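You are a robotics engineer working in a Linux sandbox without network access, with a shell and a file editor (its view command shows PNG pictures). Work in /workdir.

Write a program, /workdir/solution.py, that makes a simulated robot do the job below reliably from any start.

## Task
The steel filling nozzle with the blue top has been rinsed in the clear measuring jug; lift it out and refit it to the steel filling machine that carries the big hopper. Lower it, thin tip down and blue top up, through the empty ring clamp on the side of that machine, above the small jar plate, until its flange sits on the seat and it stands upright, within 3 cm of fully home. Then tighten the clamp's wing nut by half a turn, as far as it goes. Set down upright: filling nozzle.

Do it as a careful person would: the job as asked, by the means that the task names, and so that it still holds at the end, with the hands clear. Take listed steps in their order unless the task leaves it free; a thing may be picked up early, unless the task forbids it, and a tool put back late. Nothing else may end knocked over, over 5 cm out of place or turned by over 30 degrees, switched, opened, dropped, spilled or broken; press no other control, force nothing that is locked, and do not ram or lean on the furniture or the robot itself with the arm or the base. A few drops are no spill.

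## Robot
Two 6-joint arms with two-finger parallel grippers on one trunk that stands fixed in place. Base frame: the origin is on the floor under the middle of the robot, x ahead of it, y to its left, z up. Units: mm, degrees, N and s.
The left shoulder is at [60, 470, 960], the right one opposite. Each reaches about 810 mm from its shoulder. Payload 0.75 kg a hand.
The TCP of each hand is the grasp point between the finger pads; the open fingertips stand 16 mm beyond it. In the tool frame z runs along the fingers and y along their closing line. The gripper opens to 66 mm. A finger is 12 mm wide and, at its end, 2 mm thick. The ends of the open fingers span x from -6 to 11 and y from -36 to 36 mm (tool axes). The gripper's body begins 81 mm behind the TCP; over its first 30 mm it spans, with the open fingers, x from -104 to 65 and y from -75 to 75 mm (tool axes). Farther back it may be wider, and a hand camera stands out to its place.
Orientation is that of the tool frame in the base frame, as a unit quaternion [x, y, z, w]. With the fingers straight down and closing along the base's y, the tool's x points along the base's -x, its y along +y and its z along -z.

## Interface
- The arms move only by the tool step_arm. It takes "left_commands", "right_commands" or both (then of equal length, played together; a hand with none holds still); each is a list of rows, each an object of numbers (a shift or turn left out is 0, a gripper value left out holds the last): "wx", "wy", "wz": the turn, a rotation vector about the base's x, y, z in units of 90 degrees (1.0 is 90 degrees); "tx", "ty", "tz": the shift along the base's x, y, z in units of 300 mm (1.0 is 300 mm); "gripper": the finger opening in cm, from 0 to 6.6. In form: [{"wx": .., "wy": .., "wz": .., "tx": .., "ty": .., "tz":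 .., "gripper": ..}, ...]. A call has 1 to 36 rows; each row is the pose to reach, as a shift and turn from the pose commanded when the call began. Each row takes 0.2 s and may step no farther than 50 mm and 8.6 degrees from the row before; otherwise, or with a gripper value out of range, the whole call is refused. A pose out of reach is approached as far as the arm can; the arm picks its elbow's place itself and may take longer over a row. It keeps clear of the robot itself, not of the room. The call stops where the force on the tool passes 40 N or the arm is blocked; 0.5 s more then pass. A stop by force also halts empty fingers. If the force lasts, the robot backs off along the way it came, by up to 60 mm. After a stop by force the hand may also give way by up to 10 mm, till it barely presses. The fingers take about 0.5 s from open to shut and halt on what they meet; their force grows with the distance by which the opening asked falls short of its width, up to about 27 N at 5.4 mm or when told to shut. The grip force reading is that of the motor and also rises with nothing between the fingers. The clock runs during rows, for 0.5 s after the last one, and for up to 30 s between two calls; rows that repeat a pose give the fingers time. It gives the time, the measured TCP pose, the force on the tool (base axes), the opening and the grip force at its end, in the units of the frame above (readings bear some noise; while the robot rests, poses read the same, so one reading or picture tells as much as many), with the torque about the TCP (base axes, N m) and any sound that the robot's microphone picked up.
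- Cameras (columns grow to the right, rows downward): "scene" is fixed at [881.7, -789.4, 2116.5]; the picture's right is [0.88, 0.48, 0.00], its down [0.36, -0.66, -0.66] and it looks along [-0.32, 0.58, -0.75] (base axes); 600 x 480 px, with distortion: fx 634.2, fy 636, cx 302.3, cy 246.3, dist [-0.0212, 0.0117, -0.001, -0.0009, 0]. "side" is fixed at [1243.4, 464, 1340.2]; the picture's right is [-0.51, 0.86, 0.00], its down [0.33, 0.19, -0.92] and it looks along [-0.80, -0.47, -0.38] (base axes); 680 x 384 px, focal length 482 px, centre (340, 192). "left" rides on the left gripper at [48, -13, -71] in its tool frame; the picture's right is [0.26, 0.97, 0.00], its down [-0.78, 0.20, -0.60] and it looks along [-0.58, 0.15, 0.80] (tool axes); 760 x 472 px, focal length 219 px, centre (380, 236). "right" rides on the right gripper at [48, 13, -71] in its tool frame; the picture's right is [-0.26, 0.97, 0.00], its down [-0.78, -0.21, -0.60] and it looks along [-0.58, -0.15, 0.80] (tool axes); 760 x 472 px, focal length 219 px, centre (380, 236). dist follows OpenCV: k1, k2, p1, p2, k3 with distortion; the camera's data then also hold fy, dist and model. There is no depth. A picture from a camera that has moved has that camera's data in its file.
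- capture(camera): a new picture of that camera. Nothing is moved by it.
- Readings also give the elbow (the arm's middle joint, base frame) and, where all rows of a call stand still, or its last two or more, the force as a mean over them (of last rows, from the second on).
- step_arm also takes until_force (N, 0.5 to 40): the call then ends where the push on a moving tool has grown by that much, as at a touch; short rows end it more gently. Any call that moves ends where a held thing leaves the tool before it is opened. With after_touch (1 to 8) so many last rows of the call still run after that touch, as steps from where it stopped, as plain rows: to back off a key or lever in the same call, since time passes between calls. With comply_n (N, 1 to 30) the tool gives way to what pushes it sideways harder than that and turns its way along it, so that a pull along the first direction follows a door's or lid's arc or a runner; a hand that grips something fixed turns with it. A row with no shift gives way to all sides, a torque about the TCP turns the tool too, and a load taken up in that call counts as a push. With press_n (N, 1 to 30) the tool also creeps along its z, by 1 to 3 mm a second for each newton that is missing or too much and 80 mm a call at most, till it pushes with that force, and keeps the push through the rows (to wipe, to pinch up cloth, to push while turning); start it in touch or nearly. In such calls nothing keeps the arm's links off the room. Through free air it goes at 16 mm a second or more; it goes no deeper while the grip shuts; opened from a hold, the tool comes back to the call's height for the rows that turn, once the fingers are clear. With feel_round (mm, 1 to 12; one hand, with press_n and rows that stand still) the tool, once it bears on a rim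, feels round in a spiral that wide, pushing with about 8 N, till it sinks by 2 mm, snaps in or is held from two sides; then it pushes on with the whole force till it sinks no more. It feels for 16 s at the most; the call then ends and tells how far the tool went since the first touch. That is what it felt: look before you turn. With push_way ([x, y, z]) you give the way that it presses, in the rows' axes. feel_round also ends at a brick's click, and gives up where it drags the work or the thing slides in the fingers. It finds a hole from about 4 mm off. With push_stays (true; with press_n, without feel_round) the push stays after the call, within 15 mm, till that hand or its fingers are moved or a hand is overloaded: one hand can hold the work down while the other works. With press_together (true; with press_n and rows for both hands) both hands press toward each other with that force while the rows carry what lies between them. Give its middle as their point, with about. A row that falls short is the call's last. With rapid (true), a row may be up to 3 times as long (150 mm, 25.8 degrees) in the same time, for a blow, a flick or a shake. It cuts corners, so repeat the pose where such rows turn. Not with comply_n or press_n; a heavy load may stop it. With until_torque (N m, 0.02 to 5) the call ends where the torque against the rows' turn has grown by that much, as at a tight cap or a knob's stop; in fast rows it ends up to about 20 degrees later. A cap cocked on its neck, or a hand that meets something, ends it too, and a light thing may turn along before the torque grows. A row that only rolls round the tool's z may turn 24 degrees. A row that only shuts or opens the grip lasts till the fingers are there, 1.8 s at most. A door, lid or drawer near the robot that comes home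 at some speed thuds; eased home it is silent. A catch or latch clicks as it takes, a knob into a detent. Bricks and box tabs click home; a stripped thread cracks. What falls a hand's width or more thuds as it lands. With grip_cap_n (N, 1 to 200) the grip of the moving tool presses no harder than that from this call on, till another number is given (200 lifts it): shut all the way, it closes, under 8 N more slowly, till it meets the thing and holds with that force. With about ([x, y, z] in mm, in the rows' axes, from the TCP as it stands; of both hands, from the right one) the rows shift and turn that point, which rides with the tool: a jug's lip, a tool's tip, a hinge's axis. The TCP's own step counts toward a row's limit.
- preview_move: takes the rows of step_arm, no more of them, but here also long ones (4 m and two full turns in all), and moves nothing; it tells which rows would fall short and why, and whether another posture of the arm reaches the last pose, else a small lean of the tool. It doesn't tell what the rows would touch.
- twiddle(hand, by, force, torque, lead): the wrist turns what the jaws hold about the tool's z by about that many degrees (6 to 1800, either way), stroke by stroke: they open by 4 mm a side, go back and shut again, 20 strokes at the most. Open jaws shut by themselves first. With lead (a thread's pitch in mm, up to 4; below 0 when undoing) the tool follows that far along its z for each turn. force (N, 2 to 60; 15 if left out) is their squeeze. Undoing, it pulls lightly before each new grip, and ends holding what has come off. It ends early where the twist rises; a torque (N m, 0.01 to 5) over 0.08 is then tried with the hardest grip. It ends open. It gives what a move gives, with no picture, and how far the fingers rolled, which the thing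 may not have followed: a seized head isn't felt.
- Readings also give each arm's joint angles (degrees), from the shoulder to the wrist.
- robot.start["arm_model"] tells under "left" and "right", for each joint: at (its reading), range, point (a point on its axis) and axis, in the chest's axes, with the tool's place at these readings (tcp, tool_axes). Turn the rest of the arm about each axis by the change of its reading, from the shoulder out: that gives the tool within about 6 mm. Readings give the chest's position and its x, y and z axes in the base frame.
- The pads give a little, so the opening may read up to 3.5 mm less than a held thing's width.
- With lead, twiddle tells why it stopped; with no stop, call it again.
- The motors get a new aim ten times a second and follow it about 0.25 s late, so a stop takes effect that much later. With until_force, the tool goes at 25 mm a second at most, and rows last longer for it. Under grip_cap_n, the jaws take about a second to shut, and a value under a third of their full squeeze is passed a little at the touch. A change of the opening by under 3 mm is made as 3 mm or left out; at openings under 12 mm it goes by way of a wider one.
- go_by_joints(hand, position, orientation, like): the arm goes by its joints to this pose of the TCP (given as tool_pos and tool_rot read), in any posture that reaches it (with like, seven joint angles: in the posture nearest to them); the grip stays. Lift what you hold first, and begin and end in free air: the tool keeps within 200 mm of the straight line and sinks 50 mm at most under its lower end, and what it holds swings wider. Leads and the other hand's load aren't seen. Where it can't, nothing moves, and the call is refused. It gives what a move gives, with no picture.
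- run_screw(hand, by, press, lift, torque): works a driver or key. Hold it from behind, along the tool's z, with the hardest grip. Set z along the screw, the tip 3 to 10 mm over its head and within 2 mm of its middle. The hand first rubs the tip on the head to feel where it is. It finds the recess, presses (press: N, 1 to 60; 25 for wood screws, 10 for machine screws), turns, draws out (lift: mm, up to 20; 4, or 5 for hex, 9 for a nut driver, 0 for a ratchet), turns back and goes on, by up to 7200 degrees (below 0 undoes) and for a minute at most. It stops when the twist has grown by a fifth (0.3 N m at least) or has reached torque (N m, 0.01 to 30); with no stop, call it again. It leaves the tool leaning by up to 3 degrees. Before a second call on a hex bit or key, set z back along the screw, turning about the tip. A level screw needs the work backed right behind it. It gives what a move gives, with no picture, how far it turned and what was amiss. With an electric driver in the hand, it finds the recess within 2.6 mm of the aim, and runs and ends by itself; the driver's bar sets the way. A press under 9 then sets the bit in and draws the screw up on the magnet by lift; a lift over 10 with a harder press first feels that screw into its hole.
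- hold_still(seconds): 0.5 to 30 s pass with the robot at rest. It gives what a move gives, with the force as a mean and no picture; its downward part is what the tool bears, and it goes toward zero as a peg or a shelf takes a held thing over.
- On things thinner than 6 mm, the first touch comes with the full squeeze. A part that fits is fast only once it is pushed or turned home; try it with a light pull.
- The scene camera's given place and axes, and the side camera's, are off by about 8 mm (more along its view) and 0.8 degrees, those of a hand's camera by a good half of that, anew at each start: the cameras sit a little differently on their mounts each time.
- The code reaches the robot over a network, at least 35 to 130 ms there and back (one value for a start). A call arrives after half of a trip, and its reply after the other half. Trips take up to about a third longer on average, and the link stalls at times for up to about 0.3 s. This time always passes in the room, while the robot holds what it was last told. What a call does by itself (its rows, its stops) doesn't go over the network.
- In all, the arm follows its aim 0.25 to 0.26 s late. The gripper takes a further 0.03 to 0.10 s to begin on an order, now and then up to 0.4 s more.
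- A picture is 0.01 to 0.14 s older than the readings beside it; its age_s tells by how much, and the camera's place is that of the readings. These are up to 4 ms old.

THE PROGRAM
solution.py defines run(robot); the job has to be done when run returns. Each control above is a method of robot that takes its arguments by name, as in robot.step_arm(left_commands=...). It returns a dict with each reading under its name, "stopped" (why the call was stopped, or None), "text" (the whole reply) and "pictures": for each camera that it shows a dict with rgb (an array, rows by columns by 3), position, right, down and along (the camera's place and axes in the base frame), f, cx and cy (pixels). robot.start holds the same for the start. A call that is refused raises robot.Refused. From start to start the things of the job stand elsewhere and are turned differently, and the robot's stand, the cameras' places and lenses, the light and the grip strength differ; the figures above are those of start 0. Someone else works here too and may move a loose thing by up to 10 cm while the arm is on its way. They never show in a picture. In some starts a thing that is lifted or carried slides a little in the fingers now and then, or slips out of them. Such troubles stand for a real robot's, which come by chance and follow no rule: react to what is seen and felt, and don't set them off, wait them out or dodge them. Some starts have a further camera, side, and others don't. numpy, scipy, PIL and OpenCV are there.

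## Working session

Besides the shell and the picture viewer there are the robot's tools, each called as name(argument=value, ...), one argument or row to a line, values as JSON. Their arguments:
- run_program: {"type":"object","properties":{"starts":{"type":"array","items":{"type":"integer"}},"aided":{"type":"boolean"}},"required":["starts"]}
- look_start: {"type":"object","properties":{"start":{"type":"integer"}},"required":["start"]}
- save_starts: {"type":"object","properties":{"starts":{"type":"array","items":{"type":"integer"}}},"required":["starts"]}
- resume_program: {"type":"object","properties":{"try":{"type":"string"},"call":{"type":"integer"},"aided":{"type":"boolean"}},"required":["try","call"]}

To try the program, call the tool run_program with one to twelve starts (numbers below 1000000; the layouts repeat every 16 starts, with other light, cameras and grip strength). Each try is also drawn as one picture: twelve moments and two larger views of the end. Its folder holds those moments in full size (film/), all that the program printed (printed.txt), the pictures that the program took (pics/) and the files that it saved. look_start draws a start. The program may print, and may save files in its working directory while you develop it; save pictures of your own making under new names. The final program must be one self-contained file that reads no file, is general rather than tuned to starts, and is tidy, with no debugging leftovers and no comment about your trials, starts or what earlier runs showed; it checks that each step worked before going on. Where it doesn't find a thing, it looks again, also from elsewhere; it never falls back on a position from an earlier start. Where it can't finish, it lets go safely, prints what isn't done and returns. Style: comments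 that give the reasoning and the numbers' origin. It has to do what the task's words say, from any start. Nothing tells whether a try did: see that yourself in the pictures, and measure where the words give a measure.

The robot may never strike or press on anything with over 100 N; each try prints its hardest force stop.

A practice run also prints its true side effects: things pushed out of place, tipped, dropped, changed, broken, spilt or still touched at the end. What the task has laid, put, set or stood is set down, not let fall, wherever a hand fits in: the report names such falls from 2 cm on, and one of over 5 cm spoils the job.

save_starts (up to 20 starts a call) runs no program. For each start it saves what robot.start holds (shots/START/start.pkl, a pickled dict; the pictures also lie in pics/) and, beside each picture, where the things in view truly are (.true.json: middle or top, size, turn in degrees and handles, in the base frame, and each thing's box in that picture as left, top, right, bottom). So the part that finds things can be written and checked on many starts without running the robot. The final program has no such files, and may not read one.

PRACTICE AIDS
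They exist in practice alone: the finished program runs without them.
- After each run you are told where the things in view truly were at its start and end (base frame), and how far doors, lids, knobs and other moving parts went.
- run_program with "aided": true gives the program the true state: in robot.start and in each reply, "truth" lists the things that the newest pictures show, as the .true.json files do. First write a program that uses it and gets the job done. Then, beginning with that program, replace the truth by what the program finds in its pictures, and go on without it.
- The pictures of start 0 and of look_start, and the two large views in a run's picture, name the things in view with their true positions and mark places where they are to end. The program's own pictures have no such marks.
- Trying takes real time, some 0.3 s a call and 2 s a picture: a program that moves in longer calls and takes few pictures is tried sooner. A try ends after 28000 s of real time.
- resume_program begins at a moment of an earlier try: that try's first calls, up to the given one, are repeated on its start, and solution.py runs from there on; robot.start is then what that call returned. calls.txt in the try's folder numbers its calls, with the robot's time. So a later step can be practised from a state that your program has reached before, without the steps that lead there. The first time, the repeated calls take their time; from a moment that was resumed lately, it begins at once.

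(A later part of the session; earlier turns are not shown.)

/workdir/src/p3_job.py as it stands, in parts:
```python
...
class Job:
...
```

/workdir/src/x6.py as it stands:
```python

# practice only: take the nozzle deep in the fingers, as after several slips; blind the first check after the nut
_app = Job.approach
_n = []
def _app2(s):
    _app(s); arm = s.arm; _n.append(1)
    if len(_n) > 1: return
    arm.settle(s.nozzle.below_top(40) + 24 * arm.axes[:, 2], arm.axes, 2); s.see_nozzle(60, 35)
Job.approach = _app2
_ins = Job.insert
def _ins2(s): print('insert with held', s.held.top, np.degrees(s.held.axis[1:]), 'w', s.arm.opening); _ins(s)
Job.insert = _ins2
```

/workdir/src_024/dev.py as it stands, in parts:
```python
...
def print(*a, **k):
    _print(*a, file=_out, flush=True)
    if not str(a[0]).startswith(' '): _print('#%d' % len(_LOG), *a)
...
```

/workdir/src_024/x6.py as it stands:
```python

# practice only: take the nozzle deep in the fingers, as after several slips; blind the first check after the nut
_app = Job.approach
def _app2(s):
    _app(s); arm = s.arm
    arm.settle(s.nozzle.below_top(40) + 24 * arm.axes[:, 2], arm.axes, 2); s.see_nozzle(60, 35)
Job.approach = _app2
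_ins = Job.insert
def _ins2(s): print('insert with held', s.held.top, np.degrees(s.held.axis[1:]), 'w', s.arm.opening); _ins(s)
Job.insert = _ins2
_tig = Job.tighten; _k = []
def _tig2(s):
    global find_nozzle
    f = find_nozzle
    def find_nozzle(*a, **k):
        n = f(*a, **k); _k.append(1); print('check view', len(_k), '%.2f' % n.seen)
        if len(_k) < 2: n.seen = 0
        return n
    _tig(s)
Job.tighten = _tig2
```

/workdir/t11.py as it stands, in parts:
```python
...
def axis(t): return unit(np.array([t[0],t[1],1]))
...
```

run_program(
  starts=[3,4,8,1,15,2],
  aided=true,
)

```text
start 3: the program ran to its end; ended at 71 s after 46 calls; force stops 0; side effects: nozzle wide tipped; lotion jug tipped; spilled 97 ml or g; lotion jug was pushed out of place; filler gasket was pushed out of place; something was spilt; picture: runs/026_start3/film.png
truly, at the start (base frame, mm): wide filling nozzle middle [314.0, -80.0, 968.0], turned -90.0 degrees; nozzle holder top [650.0, 120.0, 918.0], turned -90.0 degrees; clamp wing nut middle [624.0, 72.0, 1023.0], turned to 180.0 degrees (shut 0.0, open 180.0); jar cap middle [545.0, -475.0, 886.0], turned -50.0 degrees; fill button middle [575.0, 280.0, 951.0], slid to -0.0 (shut 0.0, open 3.0); nozzle clamp middle [633.0, 110.0, 1024.0], turned to 0.0 degrees (shut 0.0, open 40.0); jar cap middle [555.0, -390.0, 886.0], turned -90.0 degrees; lotion jug middle [314.0, -95.0, 920.0], turned -90.0 degrees; filled cream jar middle [545.0, -475.0, 868.0], turned -50.0 degrees; filled cream jar middle [555.0, -390.0, 868.0], turned -90.0 degrees; rear clamp half middle [667.0, 110.0, 1024.0], turned to 0.0 degrees (shut 0.0, open 40.0); dose dial middle [575.0, 410.0, 955.0], turned to 120.0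 degrees (shut 0.0, open 120.0); jar puck middle [580.0, -625.0, 892.0], turned -87.0 degrees; open cream jar middle [560.0, -275.0, 868.0], turned -15.0 degrees
truly, at the end (base frame, mm): wide filling nozzle middle [477.0, -116.0, 875.0], turned -90.0 degrees; nozzle holder top [650.0, 120.0, 918.0], turned -90.0 degrees; clamp wing nut middle [624.0, 72.0, 1023.0], turned to 180.0 degrees (shut 0.0, open 180.0); nozzle clamp middle [633.0, 110.0, 1024.0], turned to 0.0 degrees (shut 0.0, open 40.0); rear clamp half middle [667.0, 110.0, 1024.0], turned to 0.0 degrees (shut 0.0, open 40.0); lotion jug middle [415.0, -117.0, 899.0], turned -102.0 degrees; hopper lid middle [750.0, 275.0, 1282.0], turned -90.0 degrees; fill button middle [575.0, 280.0, 951.0], slid to -0.0 (shut 0.0, open 3.0); jar cap middle [545.0, -475.0, 886.0], turned -50.0 degrees; jar cap middle [555.0, -390.0, 886.0], turned -90.0 degrees; filled cream jar middle [545.0, -475.0, 868.0], turned -50.0 degrees; used PTFE gasket middle [383.0, -91.0, 858.0], turned 96.0 degrees; filled cream jar middle [555.0, -390.0, 868.0], turned -90.0 degrees; jar puck middle [580.0, -625.0, 892.0], turned -87.0 degrees; open cream jar middle [545.0, -190.0, 868.0], turned -40.0 degrees; purge cup middle [750.0, 10.0, 876.0], turned -90.0 degrees
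truly, parts that move: clamp wing nut turns from 0 (shut) to 180 (open) degrees: 180 at the start, 180 to 180 on the way, 180 at the end; fill button slides from 0 (shut) to 3 (open) mm: -0 at the start, -0 to -0 on the way, -0 at the end; nozzle clamp turns from 0 (shut) to 40 (open) degrees: 0 at the start, 0 to 0 on the way, 0 at the end; rear clamp half turns from 0 (shut) to 40 (open) degrees: 0 at the start, 0 to 0 on the way, 0 at the end; dose dial turns from 0 (shut) to 120 (open) degrees: 120 at the start, 120 to 120 on the way, 120 at the end; filler piston slides from 0 (shut) to 40 (open) mm: -0 at the start, -0 to -0 on the way, -0 at the end; seals drawer slides from 0 (shut) to 340 (open) mm: 0 at the start, 0 to 0 on the way, 0 at the end
#19 slid [-0.5  1.3 -3.3] 1.5 deg tip [306.  -77.5 850.7]
#19 stand from #17 lean 0.9
#24 stand from #22 lean 7.4
#24 The nozzle slid too deep into the fingers; taking it afresh.
#30 nozzle not seen
#32 nozzle moved [209.5 -77.2  34.4] lean 11
#36 nozzle not seen
#40 nozzle moved [ 252.6  -41.5 -130.7] lean 54
#42 nozzle moved [309.9 -96.3 -17.5] lean 64
#46 Not done: the nozzle is not refitted and the wing nut is not tightened (the nozzle is not to be seen standing or leaning in the jug).
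#46 calls 46 real 127 s

start 4: the program ran to its end; ended at 145 s after 99 calls; force stops 0; side effects: none; picture: runs/026_start4/film.png
truly, at the start (base frame, mm): wide filling nozzle middle [375.0, -198.0, 968.0], turned -90.0 degrees; nozzle holder top [650.0, -80.0, 918.0], turned -90.0 degrees; clamp wing nut middle [624.0, -128.0, 1023.0], turned to 180.0 degrees (shut 0.0, open 180.0); lotion jug middle [375.0, -213.0, 920.0], turned -90.0 degrees; filler power switch middle [575.0, 340.0, 955.0], turned to 90.0 degrees (shut 0.0, open 90.0); nozzle clamp middle [633.0, -90.0, 1024.0], turned to 0.0 degrees (shut 0.0, open 40.0); rear clamp half middle [667.0, -90.0, 1024.0], turned to 0.0 degrees (shut 0.0, open 40.0); dose dial middle [575.0, 210.0, 955.0], turned to 120.0 degrees (shut 0.0, open 120.0); fill button middle [575.0, 80.0, 951.0], slid to -0.0 (shut 0.0, open 3.0); open cream jar middle [545.0, -390.0, 868.0], turned -40.0 degrees; seals drawer middle [402.0, -270.0, 738.0], slid to 0.0 (shut 0.0, open 340.0)
truly, at the end (base frame, mm): wide filling nozzle middle [649.0, -80.0, 1044.0], turned -64.0 degrees; nozzle holder top [650.0, -80.0, 918.0], turned -90.0 degrees; clamp wing nut middle [622.0, -127.0, 1023.0], turned to -0.0 degrees (shut 0.0, open 180.0); nozzle clamp middle [632.0, -89.0, 1024.0], turned to 1.1 degrees (shut 0.0, open 40.0); rear clamp half middle [668.0, -89.0, 1024.0], turned to 1.1 degrees (shut 0.0, open 40.0); lotion jug middle [375.0, -213.0, 920.0], turned -90.0 degrees; fill button middle [575.0, 80.0, 951.0], slid to -0.0 (shut 0.0, open 3.0); purge cup middle [750.0, -190.0, 876.0], turned -90.0 degrees; hopper lid middle [750.0, 75.0, 1282.0], turned -90.0 degrees; open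 cream jar middle [545.0, -390.0, 868.0], turned -40.0 degrees; filler power switch middle [575.0, 340.0, 955.0], turned to 90.0 degrees (shut 0.0, open 90.0); dose dial middle [575.0, 210.0, 955.0], turned to 120.0 degrees (shut 0.0, open 120.0); fine filling nozzle middle [905.0, 10.0, 974.0], turned -90.0 degrees
truly, parts that move: clamp wing nut turns from 0 (shut) to 180 (open) degrees: 180 at the start, -0 to 180 on the way, -0 at the end; filler power switch turns from 0 (shut) to 90 (open) degrees: 90 at the start, 90 to 90 on the way, 90 at the end; nozzle clamp turns from 0 (shut) to 40 (open) degrees: 0 at the start, 0 to 1.1 on the way, 1.1 at the end; rear clamp half turns from 0 (shut) to 40 (open) degrees: 0 at the start, 0 to 1.1 on the way, 1.1 at the end; dose dial turns from 0 (shut) to 120 (open) degrees: 120 at the start, 120 to 120 on the way, 120 at the end; fill button slides from 0 (shut) to 3 (open) mm: -0 at the start, -0 to -0 on the way, -0 at the end; seals drawer slides from 0 (shut) to 340 (open) mm: 0 at the start, 0 to 0 on the way, 0 at the end; filler piston slides from 0 (shut) to 40 (open) mm: -0 at the start, -0 to -0 on the way, -0 at the end
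#18 stand from #16 lean 0.6
#23 stand from #21 lean 6.6
#23 The nozzle slid too deep into the fingers; taking it afresh.
#42 stand from #40 lean 2.6
#46 slide_grip from #42 held [39.9 -1.  -1.5] [-0.5  0.5] lean 2.6
#58 insert with held [40.  -0.9 -1.8] [-0.6  0.4] w 23.3
#79 slid [-0.7  0.1 -4.6] 0.8 deg tip [657.8 -78.9 930.2]
#97 stroke from #83 (180, np.True_)
#99 Done: the nozzle stands in the ring clamp, and the wing nut is at its stop.
#99 calls 99 real 180 s

start 8: the program ran to its end; ended at 75 s after 51 calls; force stops 0; side effects: nozzle wide tipped; lotion jug tipped; spilled 7 ml or g; lotion jug was pushed out of place; filler gasket was pushed out of place; something was spilt; picture: runs/026_start8/film.png
truly, at the start (base frame, mm): wide filling nozzle middle [475.0, -17.0, 968.0], turned -90.0 degrees; nozzle holder top [750.0, 320.0, 918.0], turned -90.0 degrees; clamp wing nut middle [724.0, 272.0, 1023.0], turned to 180.0 degrees (shut 0.0, open 180.0); lotion jug middle [475.0, -32.0, 920.0], turned -90.0 degrees
truly, at the end (base frame, mm): wide filling nozzle middle [657.0, 5.0, 913.0], turned -82.0 degrees; nozzle holder top [750.0, 320.0, 918.0], turned -90.0 degrees; clamp wing nut middle [724.0, 272.0, 1023.0], turned to 180.0 degrees (shut 0.0, open 180.0)
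truly, parts that move: clamp wing nut turns from 0 (shut) to 180 (open) degrees: 180 at the start, 180 to 180 on the way, 180 at the end; nozzle clamp turns from 0 (shut) to 40 (open) degrees: 0 at the start, 0 to 0 on the way, 0 at the end; rear clamp half turns from 0 (shut) to 40 (open) degrees: 0 at the start, 0 to 0 on the way, 0 at the end; fill button slides from 0 (shut) to 3 (open) mm: -0 at the start, -0 to -0 on the way, -0 at the end; dose dial turns from 0 (shut) to 120 (open) degrees: 120 at the start, 120 to 120 on the way, 120 at the end; seals drawer slides from 0 (shut) to 340 (open) mm: 0 at the start, 0 to 0 on the way, 0 at the end
#26 stand from #24 lean 1.0
#31 stand from #29 lean 6.8
#31 The nozzle slid too deep into the fingers; taking it afresh.
#37 nozzle not seen
#39 nozzle not seen
#41 nozzle not seen
#43 nozzle not seen
#45 nozzle not seen
#47 nozzle not seen
#51 Not done: the nozzle is not refitted and the wing nut is not tightened (the nozzle is not to be seen standing or leaning in the jug).
#51 calls 51 real 221 s

start 1: the program ran to its end; ended at 65 s after 44 calls; force stops 0; side effects: nozzle wide tipped; lotion jug tipped; spilled 97 ml or g; lotion jug was pushed out of place; filler gasket was pushed out of place; something was spilt; picture: runs/026_start1/film.png
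truly, at the start (base frame, mm): wide filling nozzle middle [469.0, -30.0, 968.0], turned -90.0 degrees; nozzle holder top [700.0, 170.0, 918.0], turned -90.0 degrees; clamp wing nut middle [674.0, 122.0, 1023.0], turned to 180.0 degrees (shut 0.0, open 180.0); lotion jug middle [469.0, -45.0, 920.0], turned -90.0 degrees; jar cap middle [595.0, -425.0, 886.0], turned -50.0 degrees; nozzle clamp middle [683.0, 160.0, 1024.0], turned to 0.0 degrees (shut 0.0, open 40.0); fill button middle [625.0, 330.0, 951.0], slid to -0.0 (shut 0.0, open 3.0); filled cream jar middle [595.0, -425.0, 868.0], turned -50.0 degrees; jar cap middle [605.0, -340.0, 886.0], turned -90.0 degrees; rear clamp half middle [717.0, 160.0, 1024.0], turned to 0.0 degrees (shut 0.0, open 40.0); jar puck middle [630.0, -575.0, 892.0], turned -87.0 degrees; filled cream jar middle [605.0, -340.0, 868.0], turned -90.0 degrees
truly, at the end (base frame, mm): wide filling nozzle middle [640.0, -51.0, 875.0], turned -105.0 degrees; nozzle holder top [700.0, 170.0, 918.0], turned -90.0 degrees; clamp wing nut middle [674.0, 122.0, 1023.0], turned to 180.0 degrees (shut 0.0, open 180.0); jar cap middle [595.0, -425.0, 886.0], turned -50.0 degrees; filled cream jar middle [595.0, -425.0, 868.0], turned -50.0 degrees; jar cap middle [605.0, -340.0, 886.0], turned -90.0 degrees; jar puck middle [630.0, -575.0, 892.0], turned -87.0 degrees; filled cream jar middle [605.0, -340.0, 868.0], turned -90.0 degrees
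truly, parts that move: clamp wing nut turns from 0 (shut) to 180 (open) degrees: 180 at the start, 180 to 180 on the way, 180 at the end; nozzle clamp turns from 0 (shut) to 40 (open) degrees: 0 at the start, 0 to 0 on the way, 0 at the end; fill button slides from 0 (shut) to 3 (open) mm: -0 at the start, -0 to -0 on the way, -0 at the end; rear clamp half turns from 0 (shut) to 40 (open) degrees: 0 at the start, 0 to 0 on the way, 0 at the end; dose dial turns from 0 (shut) to 120 (open) degrees: 120 at the start, 120 to 120 on the way, 120 at the end; filler piston slides from 0 (shut) to 40 (open) mm: -0 at the start, -0 to -0 on the way, -0 at the end; seals drawer slides from 0 (shut) to 340 (open) mm: 0 at the start, 0 to 0 on the way, 0 at the end
#19 stand from #17 lean 1.1
#24 stand from #22 lean 6.8
#24 The nozzle slid too deep into the fingers; taking it afresh.
#30 nozzle not seen
#32 nozzle not seen
#34 nozzle not seen
#36 nozzle not seen
#38 nozzle not seen
#40 nozzle not seen
#44 Not done: the nozzle is not refitted and the wing nut is not tightened (the nozzle is not to be seen standing or leaning in the jug).
#44 calls 44 real 120 s

start 15: the program ran to its end; ended at 138 s after 99 calls; force stops 1, the hardest at 52 N; side effects: none; picture: runs/026_start15/film.png
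truly, at the start (base frame, mm): wide filling nozzle middle [375.0, -622.0, 968.0], turned -90.0 degrees; nozzle holder top [650.0, -480.0, 918.0], turned -90.0 degrees; clamp wing nut middle [624.0, -528.0, 1023.0], turned to 180.0 degrees (shut 0.0, open 180.0); fill button middle [575.0, -320.0, 951.0], slid to -0.0 (shut 0.0, open 3.0); dose dial middle [575.0, -190.0, 955.0], turned to 120.0 degrees (shut 0.0, open 120.0); nozzle clamp middle [633.0, -490.0, 1024.0], turned to 0.0 degrees (shut 0.0, open 40.0); lotion jug middle [375.0, -637.0, 920.0], turned -90.0 degrees; filler power switch middle [575.0, -60.0, 955.0], turned to 90.0 degrees (shut 0.0, open 90.0); rear clamp half middle [667.0, -490.0, 1024.0], turned to 0.0 degrees (shut 0.0, open 40.0)
truly, at the end (base frame, mm): wide filling nozzle middle [650.0, -481.0, 1044.0], turned -72.0 degrees; nozzle holder top [650.0, -480.0, 918.0], turned -90.0 degrees; clamp wing nut middle [623.0, -528.0, 1023.0], turned to 0.2 degrees (shut 0.0, open 180.0); nozzle clamp middle [632.0, -490.0, 1024.0], turned to 0.7 degrees (shut 0.0, open 40.0); rear clamp half middle [668.0, -490.0, 1024.0], turned to 0.7 degrees (shut 0.0, open 40.0); lotion jug middle [375.0, -637.0, 920.0], turned -90.0 degrees; fill button middle [575.0, -320.0, 951.0], slid to -0.0 (shut 0.0, open 3.0); purge cup middle [750.0, -590.0, 876.0], turned -90.0 degrees; hopper lid middle [750.0, -325.0, 1282.0], turned -90.0 degrees; open cream jar middle [545.0, -790.0, 868.0], turned -40.0 degrees; dose dial middle [575.0, -190.0, 955.0], turned to 120.0 degrees (shut 0.0, open 120.0); seals drawer middle [402.0, -670.0, 738.0], slid to 0.0 (shut 0.0, open 340.0); fine filling nozzle middle [905.0, -390.0, 974.0], turned -90.0 degrees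; open cream jar middle [560.0, -875.0, 868.0], turned -15.0 degrees
truly, parts that move: clamp wing nut turns from 0 (shut) to 180 (open) degrees: 180 at the start, -0 to 180 on the way, 0.2 at the end; fill button slides from 0 (shut) to 3 (open) mm: -0 at the start, -0 to -0 on the way, -0 at the end; dose dial turns from 0 (shut) to 120 (open) degrees: 120 at the start, 120 to 120 on the way, 120 at the end; nozzle clamp turns from 0 (shut) to 40 (open) degrees: 0 at the start, 0 to 0.7 on the way, 0.7 at the end; filler power switch turns from 0 (shut) to 90 (open) degrees: 90 at the start, 90 to 90 on the way, 90 at the end; rear clamp half turns from 0 (shut) to 40 (open) degrees: 0 at the start, 0 to 0.7 on the way, 0.7 at the end; seals drawer slides from 0 (shut) to 340 (open) mm: 0 at the start, 0 to 0 on the way, 0 at the end; filler piston slides from 0 (shut) to 40 (open) mm: -0 at the start, -0 to -0 on the way, -0 at the end
#19 stand from #17 lean 0.1
#24 stand from #22 lean 7.3
#24 The nozzle slid too deep into the fingers; taking it afresh.
#44 stand from #42 lean 2.3
#48 slid [-1.1  0.8 -1.4] 2.5 deg tip [ 365.5 -636.9  852.5]
#48 slide_grip from #44 held [40.2  0.  -2.4] [ 0.1 -1.2] lean 2.5
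#60 insert with held [40.1  0.1 -2.4] [ 0.2 -1.3] w 23.5
#97 stroke from #82 (180, np.True_)
#99 Done: the nozzle stands in the ring clamp, and the wing nut is at its stop.
#99 calls 99 real 168 s

start 2: the program ran to its end; ended at 132 s after 92 calls; force stops 0; side effects: none; picture: runs/026_start2/film.png
truly, at the start (base frame, mm): wide filling nozzle middle [382.0, 170.0, 968.0], turned -90.0 degrees; nozzle holder top [700.0, 370.0, 918.0], turned -90.0 degrees; clamp wing nut middle [674.0, 322.0, 1023.0], turned to 180.0 degrees (shut 0.0, open 180.0); lotion jug middle [382.0, 155.0, 920.0], turned -90.0 degrees; nozzle clamp middle [683.0, 360.0, 1024.0], turned to 0.0 degrees (shut 0.0, open 40.0); fill button middle [625.0, 530.0, 951.0], slid to -0.0 (shut 0.0, open 3.0); check scale tare button middle [579.0, -610.0, 867.0], slid to -0.0 (shut 0.0, open 2.0); rear clamp half middle [717.0, 360.0, 1024.0], turned to 0.0 degrees (shut 0.0, open 40.0); jar puck middle [630.0, -375.0, 892.0], turned -87.0 degrees
truly, at the end (base frame, mm): wide filling nozzle middle [699.0, 370.0, 1044.0], turned -83.0 degrees; nozzle holder top [700.0, 370.0, 918.0], turned -90.0 degrees; clamp wing nut middle [674.0, 322.0, 1023.0], turned to -0.0 degrees (shut 0.0, open 180.0); nozzle clamp middle [683.0, 360.0, 1024.0], turned to 0.0 degrees (shut 0.0, open 40.0); rear clamp half middle [717.0, 360.0, 1024.0], turned to 0.0 degrees (shut 0.0, open 40.0); fill button middle [625.0, 530.0, 951.0], slid to -0.0 (shut 0.0, open 3.0); lotion jug middle [382.0, 155.0, 920.0], turned -90.0 degrees; purge cup middle [800.0, 260.0, 876.0], turned -90.0 degrees; hopper lid middle [800.0, 525.0, 1282.0], turned -90.0 degrees; open cream jar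 middle [595.0, 60.0, 868.0], turned -40.0 degrees; dose dial middle [625.0, 660.0, 955.0], turned to 120.0 degrees (shut 0.0, open 120.0); fine filling nozzle middle [955.0, 460.0, 974.0], turned -90.0 degrees; open cream jar middle [610.0, -25.0, 868.0], turned -15.0 degrees; check scale tare button middle [579.0, -610.0, 867.0], slid to -0.0 (shut 0.0, open 2.0); jar puck middle [630.0, -375.0, 892.0], turned -87.0 degrees
truly, parts that move: clamp wing nut turns from 0 (shut) to 180 (open) degrees: 180 at the start, -0 to 180 on the way, -0 at the end; nozzle clamp turns from 0 (shut) to 40 (open) degrees: 0 at the start, 0 to 0.3 on the way, 0 at the end; fill button slides from 0 (shut) to 3 (open) mm: -0 at the start, -0 to -0 on the way, -0 at the end; check scale tare button slides from 0 (shut) to 2 (open) mm: -0 at the start, -0 to -0 on the way, -0 at the end; rear clamp half turns from 0 (shut) to 40 (open) degrees: 0 at the start, 0 to 0.3 on the way, 0 at the end; dose dial turns from 0 (shut) to 120 (open) degrees: 120 at the start, 120 to 120 on the way, 120 at the end; seals drawer slides from 0 (shut) to 340 (open) mm: 0 at the start, 0 to 0 on the way, 0 at the end; filler piston slides from 0 (shut) to 40 (open) mm: -0 at the start, -0 to -0 on the way, -0 at the end
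#17 slid [ 2.3 -1.1  2. ] 0.5 deg tip [387.  168.8 848.9]
#19 stand from #17 lean 0.5
#24 stand from #22 lean 6.7
#24 The nozzle slid too deep into the fingers; taking it afresh.
#39 slid [2.3 1.6 2.5] 0.1 deg tip [369.2 165.  853.3]
#41 stand from #39 lean 2.6
#45 slid [ 1.7  0.9 -1.7] 2.2 deg tip [372.6 160.6 852.7]
#45 slide_grip from #41 held [43.6  0.1  0.9] [ 0.1 -1.3] lean 2.1
#57 insert with held [43.5  0.1  0.7] [ 0.1 -1.4] w 25.4
#90 stroke from #77 (180, np.True_)
#92 Done: the nozzle stands in the ring clamp, and the wing nut is at its stop.
#92 calls 92 real 153 s
```

```bash
cd /workdir && grep -E '^ *#(19|2[0-9]|30) |nozzle \[' runs/026_start1/dev.txt | sed -n 1,40p | cut -c1-170 | tail -28; ls runs/026_start1/film
```

```text
     nozzle [ 476.2  -25.2 1083.6] [-0.1 -0.1] 0.73 lean range 5
     nozzle [ 476.4  -24.9 1083.6] [ 0. -0.] 0.76 lean range 5
     nozzle [ 475.7  -24.7 1083.6] [0.1 0.3] 0.72 lean range 5
  #19 look derr [ 0. -0. -0.  0.  0.  0.  0. -0. -0.]
     nozzle [ 475.8  -24.  1083.9] [-0.   1.1] 0.72 lean range 5
  #20 look derr [ 0. -0. -0.  0.  0.  0.  0. -0. -0.]
     nozzle [ 475.6  -24.3 1083.9] [0.  1.1] 0.72 lean range 5
  #21 t27 go [ 481.5  -25.1 1052.2] err [ 0.5  0.1 -1. ] [-0.4  0.8 -0.1] dq [-0.1 -0.2 -0.1  0.9  0.5 -0.2] +-++-- F[ 12 -22  -8] w20.5/34
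  #22 look derr [ 0.1  0.   0.  -0.1  0.  -0.   0.   0.  -0. ]
     nozzle [ 458.1  -21.9 1091.7] [0.7 0.3] 0.71 lean range 5
  #23 t30 go [ 455.5  -22.5 1039.6] err [1.8 0.6 9.6] [-0.8 -0.6  0. ] dq [-0.2 -0.5 -0.5 -0.3  0.1 -0. ] +++--+ F[ 3 -6  8] w20.5/33
  #24 look derr [ 0.  0.  0. -0. -0.  0.  0. -0. -0.]
     nozzle [ 428.6  -17.7 1086.2] [-6.6  1.5] 0.69 lean range 5
  #25 fingers (44,) [ 457.   -22.3 1049.3] F[-1  4  1] w44.4/0 heard: thud
  #26 fingers (66,) [ 457.   -22.4 1049.4] F[-1  4  0] w66.0/0
  #27 t36 go [ 378.1  -13.9 1039.4] err [0.1 1.2 0.6] [-0.3  0.2 -0.2] dq [-0.1 -0.4  0.5 -0.   0.2  0.4] +-++-+ F[  6 -19  -7] w66.0/0
  #28 t39 go [ 378.1  -12.7 1210.9] err [-1.  -0.5 -1. ] [-0.1  0.4  0. ] dq [ 0.2  0.  -0.2  0.5 -0.1 -0.1] +--++- F[ 1 -1 -8] w66.0/0
  #29 t40 go [ 353.5  -18.8 1211.9] err [-0.8 -0.9 -3.4] [ 0.1  0.2 -0.1] dq [ 0.1  0.1  0.3  0.1 -0.1  0.3] ++-+-- F[-2 23 -8] w66.0/0
  #30 look derr [-0. -0. -0.  0. -0. -0. -0. -0.  0.]
     nozzle [ 431.   -21.3 1030.1] [-10.9   1. ] 0.16 lean range 5
     nozzle [ 436.8  -15.9 1073. ] [-9.1  4.6] 0.27 lean range 5
     nozzle [ 599.8  274.7 1109.7] [-32.9  23.4] 0.37 lean range 65
     nozzle [ 441.2  -30.5 1056.7] [-4.1 -2.9] 0.16 lean range 5
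     nozzle [ 669.3  182.5 1214.6] [-9.7 -0.9] 0.44 lean range 65
     nozzle [ 417.6  -24.2 1041.6] [-12.8   1.2] 0.12 lean range 5
     nozzle [ 702.4  -28.7 1218.5] [ -2.6 -50.1] 0.24 lean range 65
     nozzle [ 434.7  -19.9 1032.6] [-6.1  4.5] 0.14 lean range 5
     nozzle [ 433.3  -20.5 1043.3] [-6.7  1.2] 0.01 lean range 5
00_0s.png
01_1s.png
02_9s.png
03_15s.png
04_20s.png
05_25s.png
06_39s.png
07_45s.png
08_53s.png
09_58s.png
10_64s.png
11_65s.png
```

View /workdir/runs/026_start1/film.png

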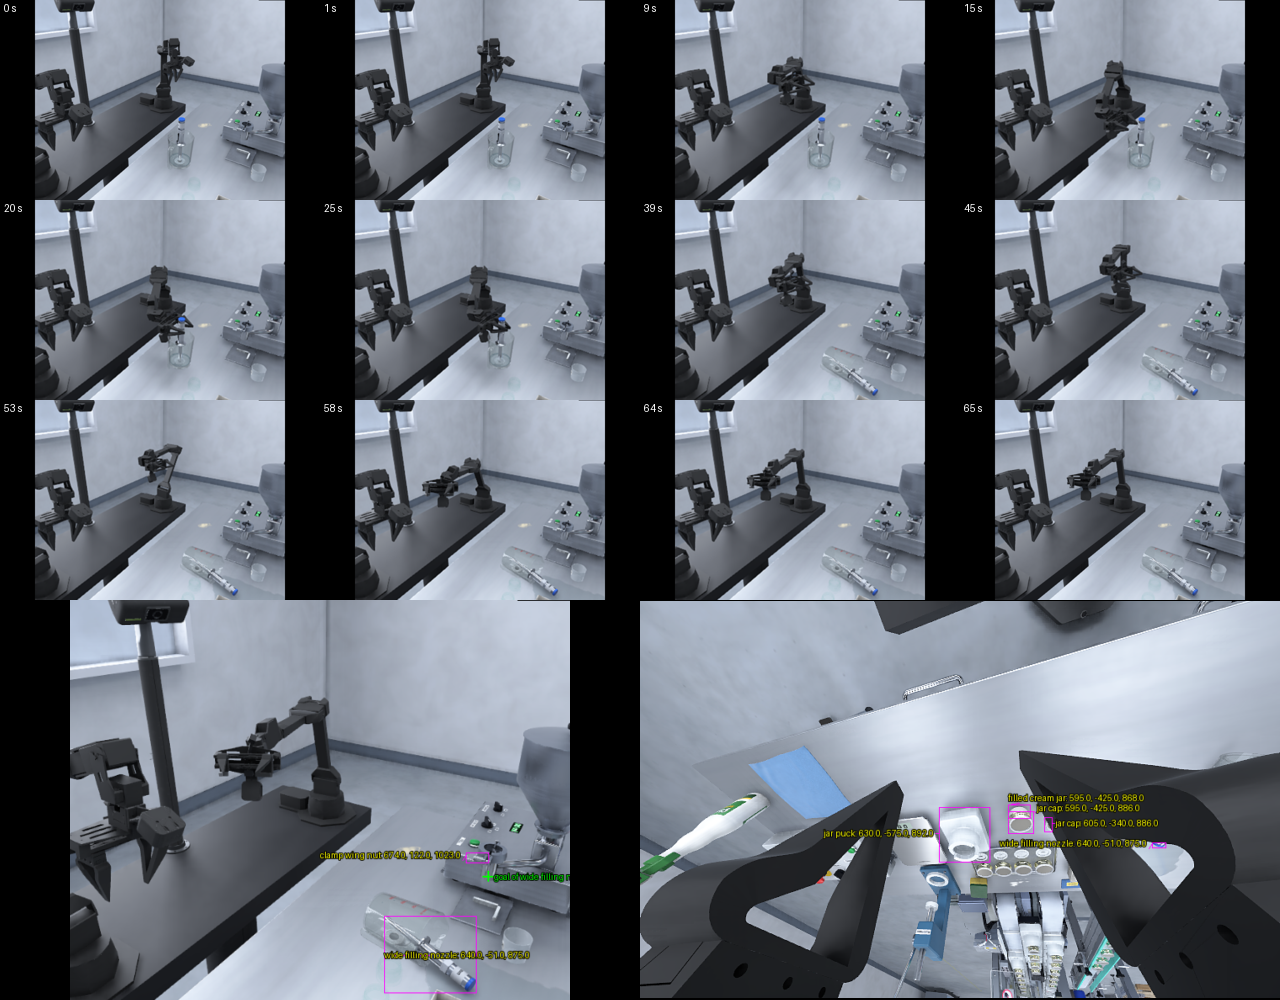

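```bash
cd /workdir; for r in 016 018; do for d in runs/${r}_*; do echo "$d: $(grep -E '^(slid|slide_grip)' $d/dev.txt | cut -c1-70 | tr '\n' '|')"; done; done
cp src_024/p3_job.py src/p3_job.py; cat >> src/dev.py <<'E'
_ins = Job.insert
def _ins2(s): print('insert with held', s.held.top, np.degrees(s.held.axis[1:]), 'w', s.arm.opening); _ins(s)
Job.insert = _ins2
E
sed -i '/^_ins = /,$d' src/x6.py; ./build.sh
```

```text
runs/016_start0: 
runs/016_start14: slid [ -5.9   0.1 -12.1] 3.9 deg tip [ 580.7 -495.3 1062.1]|
runs/016_start15: 
runs/016_start2: slid [2.1 1.1 2.2] 0.1 deg tip [387.1 168.4 849.4]|slid [-16.1  -0.1  -6.6] 1.8 deg tip [386.7 167.5 849.8]|
runs/016_start4: slid [-14.8   0.1   0. ] 0.4 deg tip [ 380.  -199.9  852.4]|slid [-9.7  1.5 -4.2] 2.3 deg tip [ 372.2 -198.2  852.9]|slid [-16.1  -0.1  -0.4] 0.3 deg tip [ 378.1 -193.8  853.1]|
runs/016_start7: 
runs/016_start8: slid [2.2 0.  2.5] 0.0 deg tip [462.4 -17.9 850. ]|
runs/016_start9: 
runs/018_start16: 
runs/018_start17: slid [1.6 3.1 1.7] 1.1 deg tip [476.3 -27.8 852. ]|
runs/018_start18: slid [2.2 2.1 2.8] 0.6 deg tip [387.1 166.5 849.7]|slid [-3.6 -0.2 -0.9] 1.0 deg tip [ 707.4  365.2 1033.1]|slid [-1.9 -0.1  3.3] 1.4 deg tip [704.4 365.4 926.7]|
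runs/018_start19: 
runs/018_start20: slid [-20.3   0.5  -0.9] 0.4 deg tip [ 381.3 -197.8  852.9]|slid [-32.7  -0.2  -5.6] 1.8 deg tip [ 374.9 -206.1  852.7]|slid [-0.2 -0.9 -9.3] 2.4 deg tip [ 376.  -204.6  853. ]|slide_grip from #20 held [ 41.3  -1.1 -16. ] [-1.  -1.4] lean 1.5|slid [-18.5   0.8  -0.3] 0.6 deg tip [ 375.5 -198.3  855.6]|slid [-1.   0.4 -3.3] 1.6 deg tip [ 375.4 -190.3  855.5]|slide_grip from #30 held [ 35.8  -0.2 -18.4] [0.1 0.9] lean 2.2|slid [-14.    0.1  -0.9] 0.3 deg tip [ 373.9 -186.9  858.7]|slid [-0.7 -0.5 -4.1] 0.9 deg tip [ 375.6 -185.3  855.6]|slide_grip from #38 held [ 38.5  -1.1 -23.5] [-1.1  0.2] lean 1.9|slid [-3.4  0.5 -3.3] 1.6 deg tip [ 590.6 -105.7 1058.9]|
runs/018_start21: slid [ 0.4  2.6 -1.5] 1.0 deg tip [374.7 -81.9 855.6]|slid [-1.5 -0.7 -2.6] 1.1 deg tip [ 375.9  -80.4 1024.4]|slid [-3.2 -0.7 -3.6] 1.6 deg tip [ 579.8  220.7 1059.5]|
runs/018_start23: 
runs/018_start30: 
```

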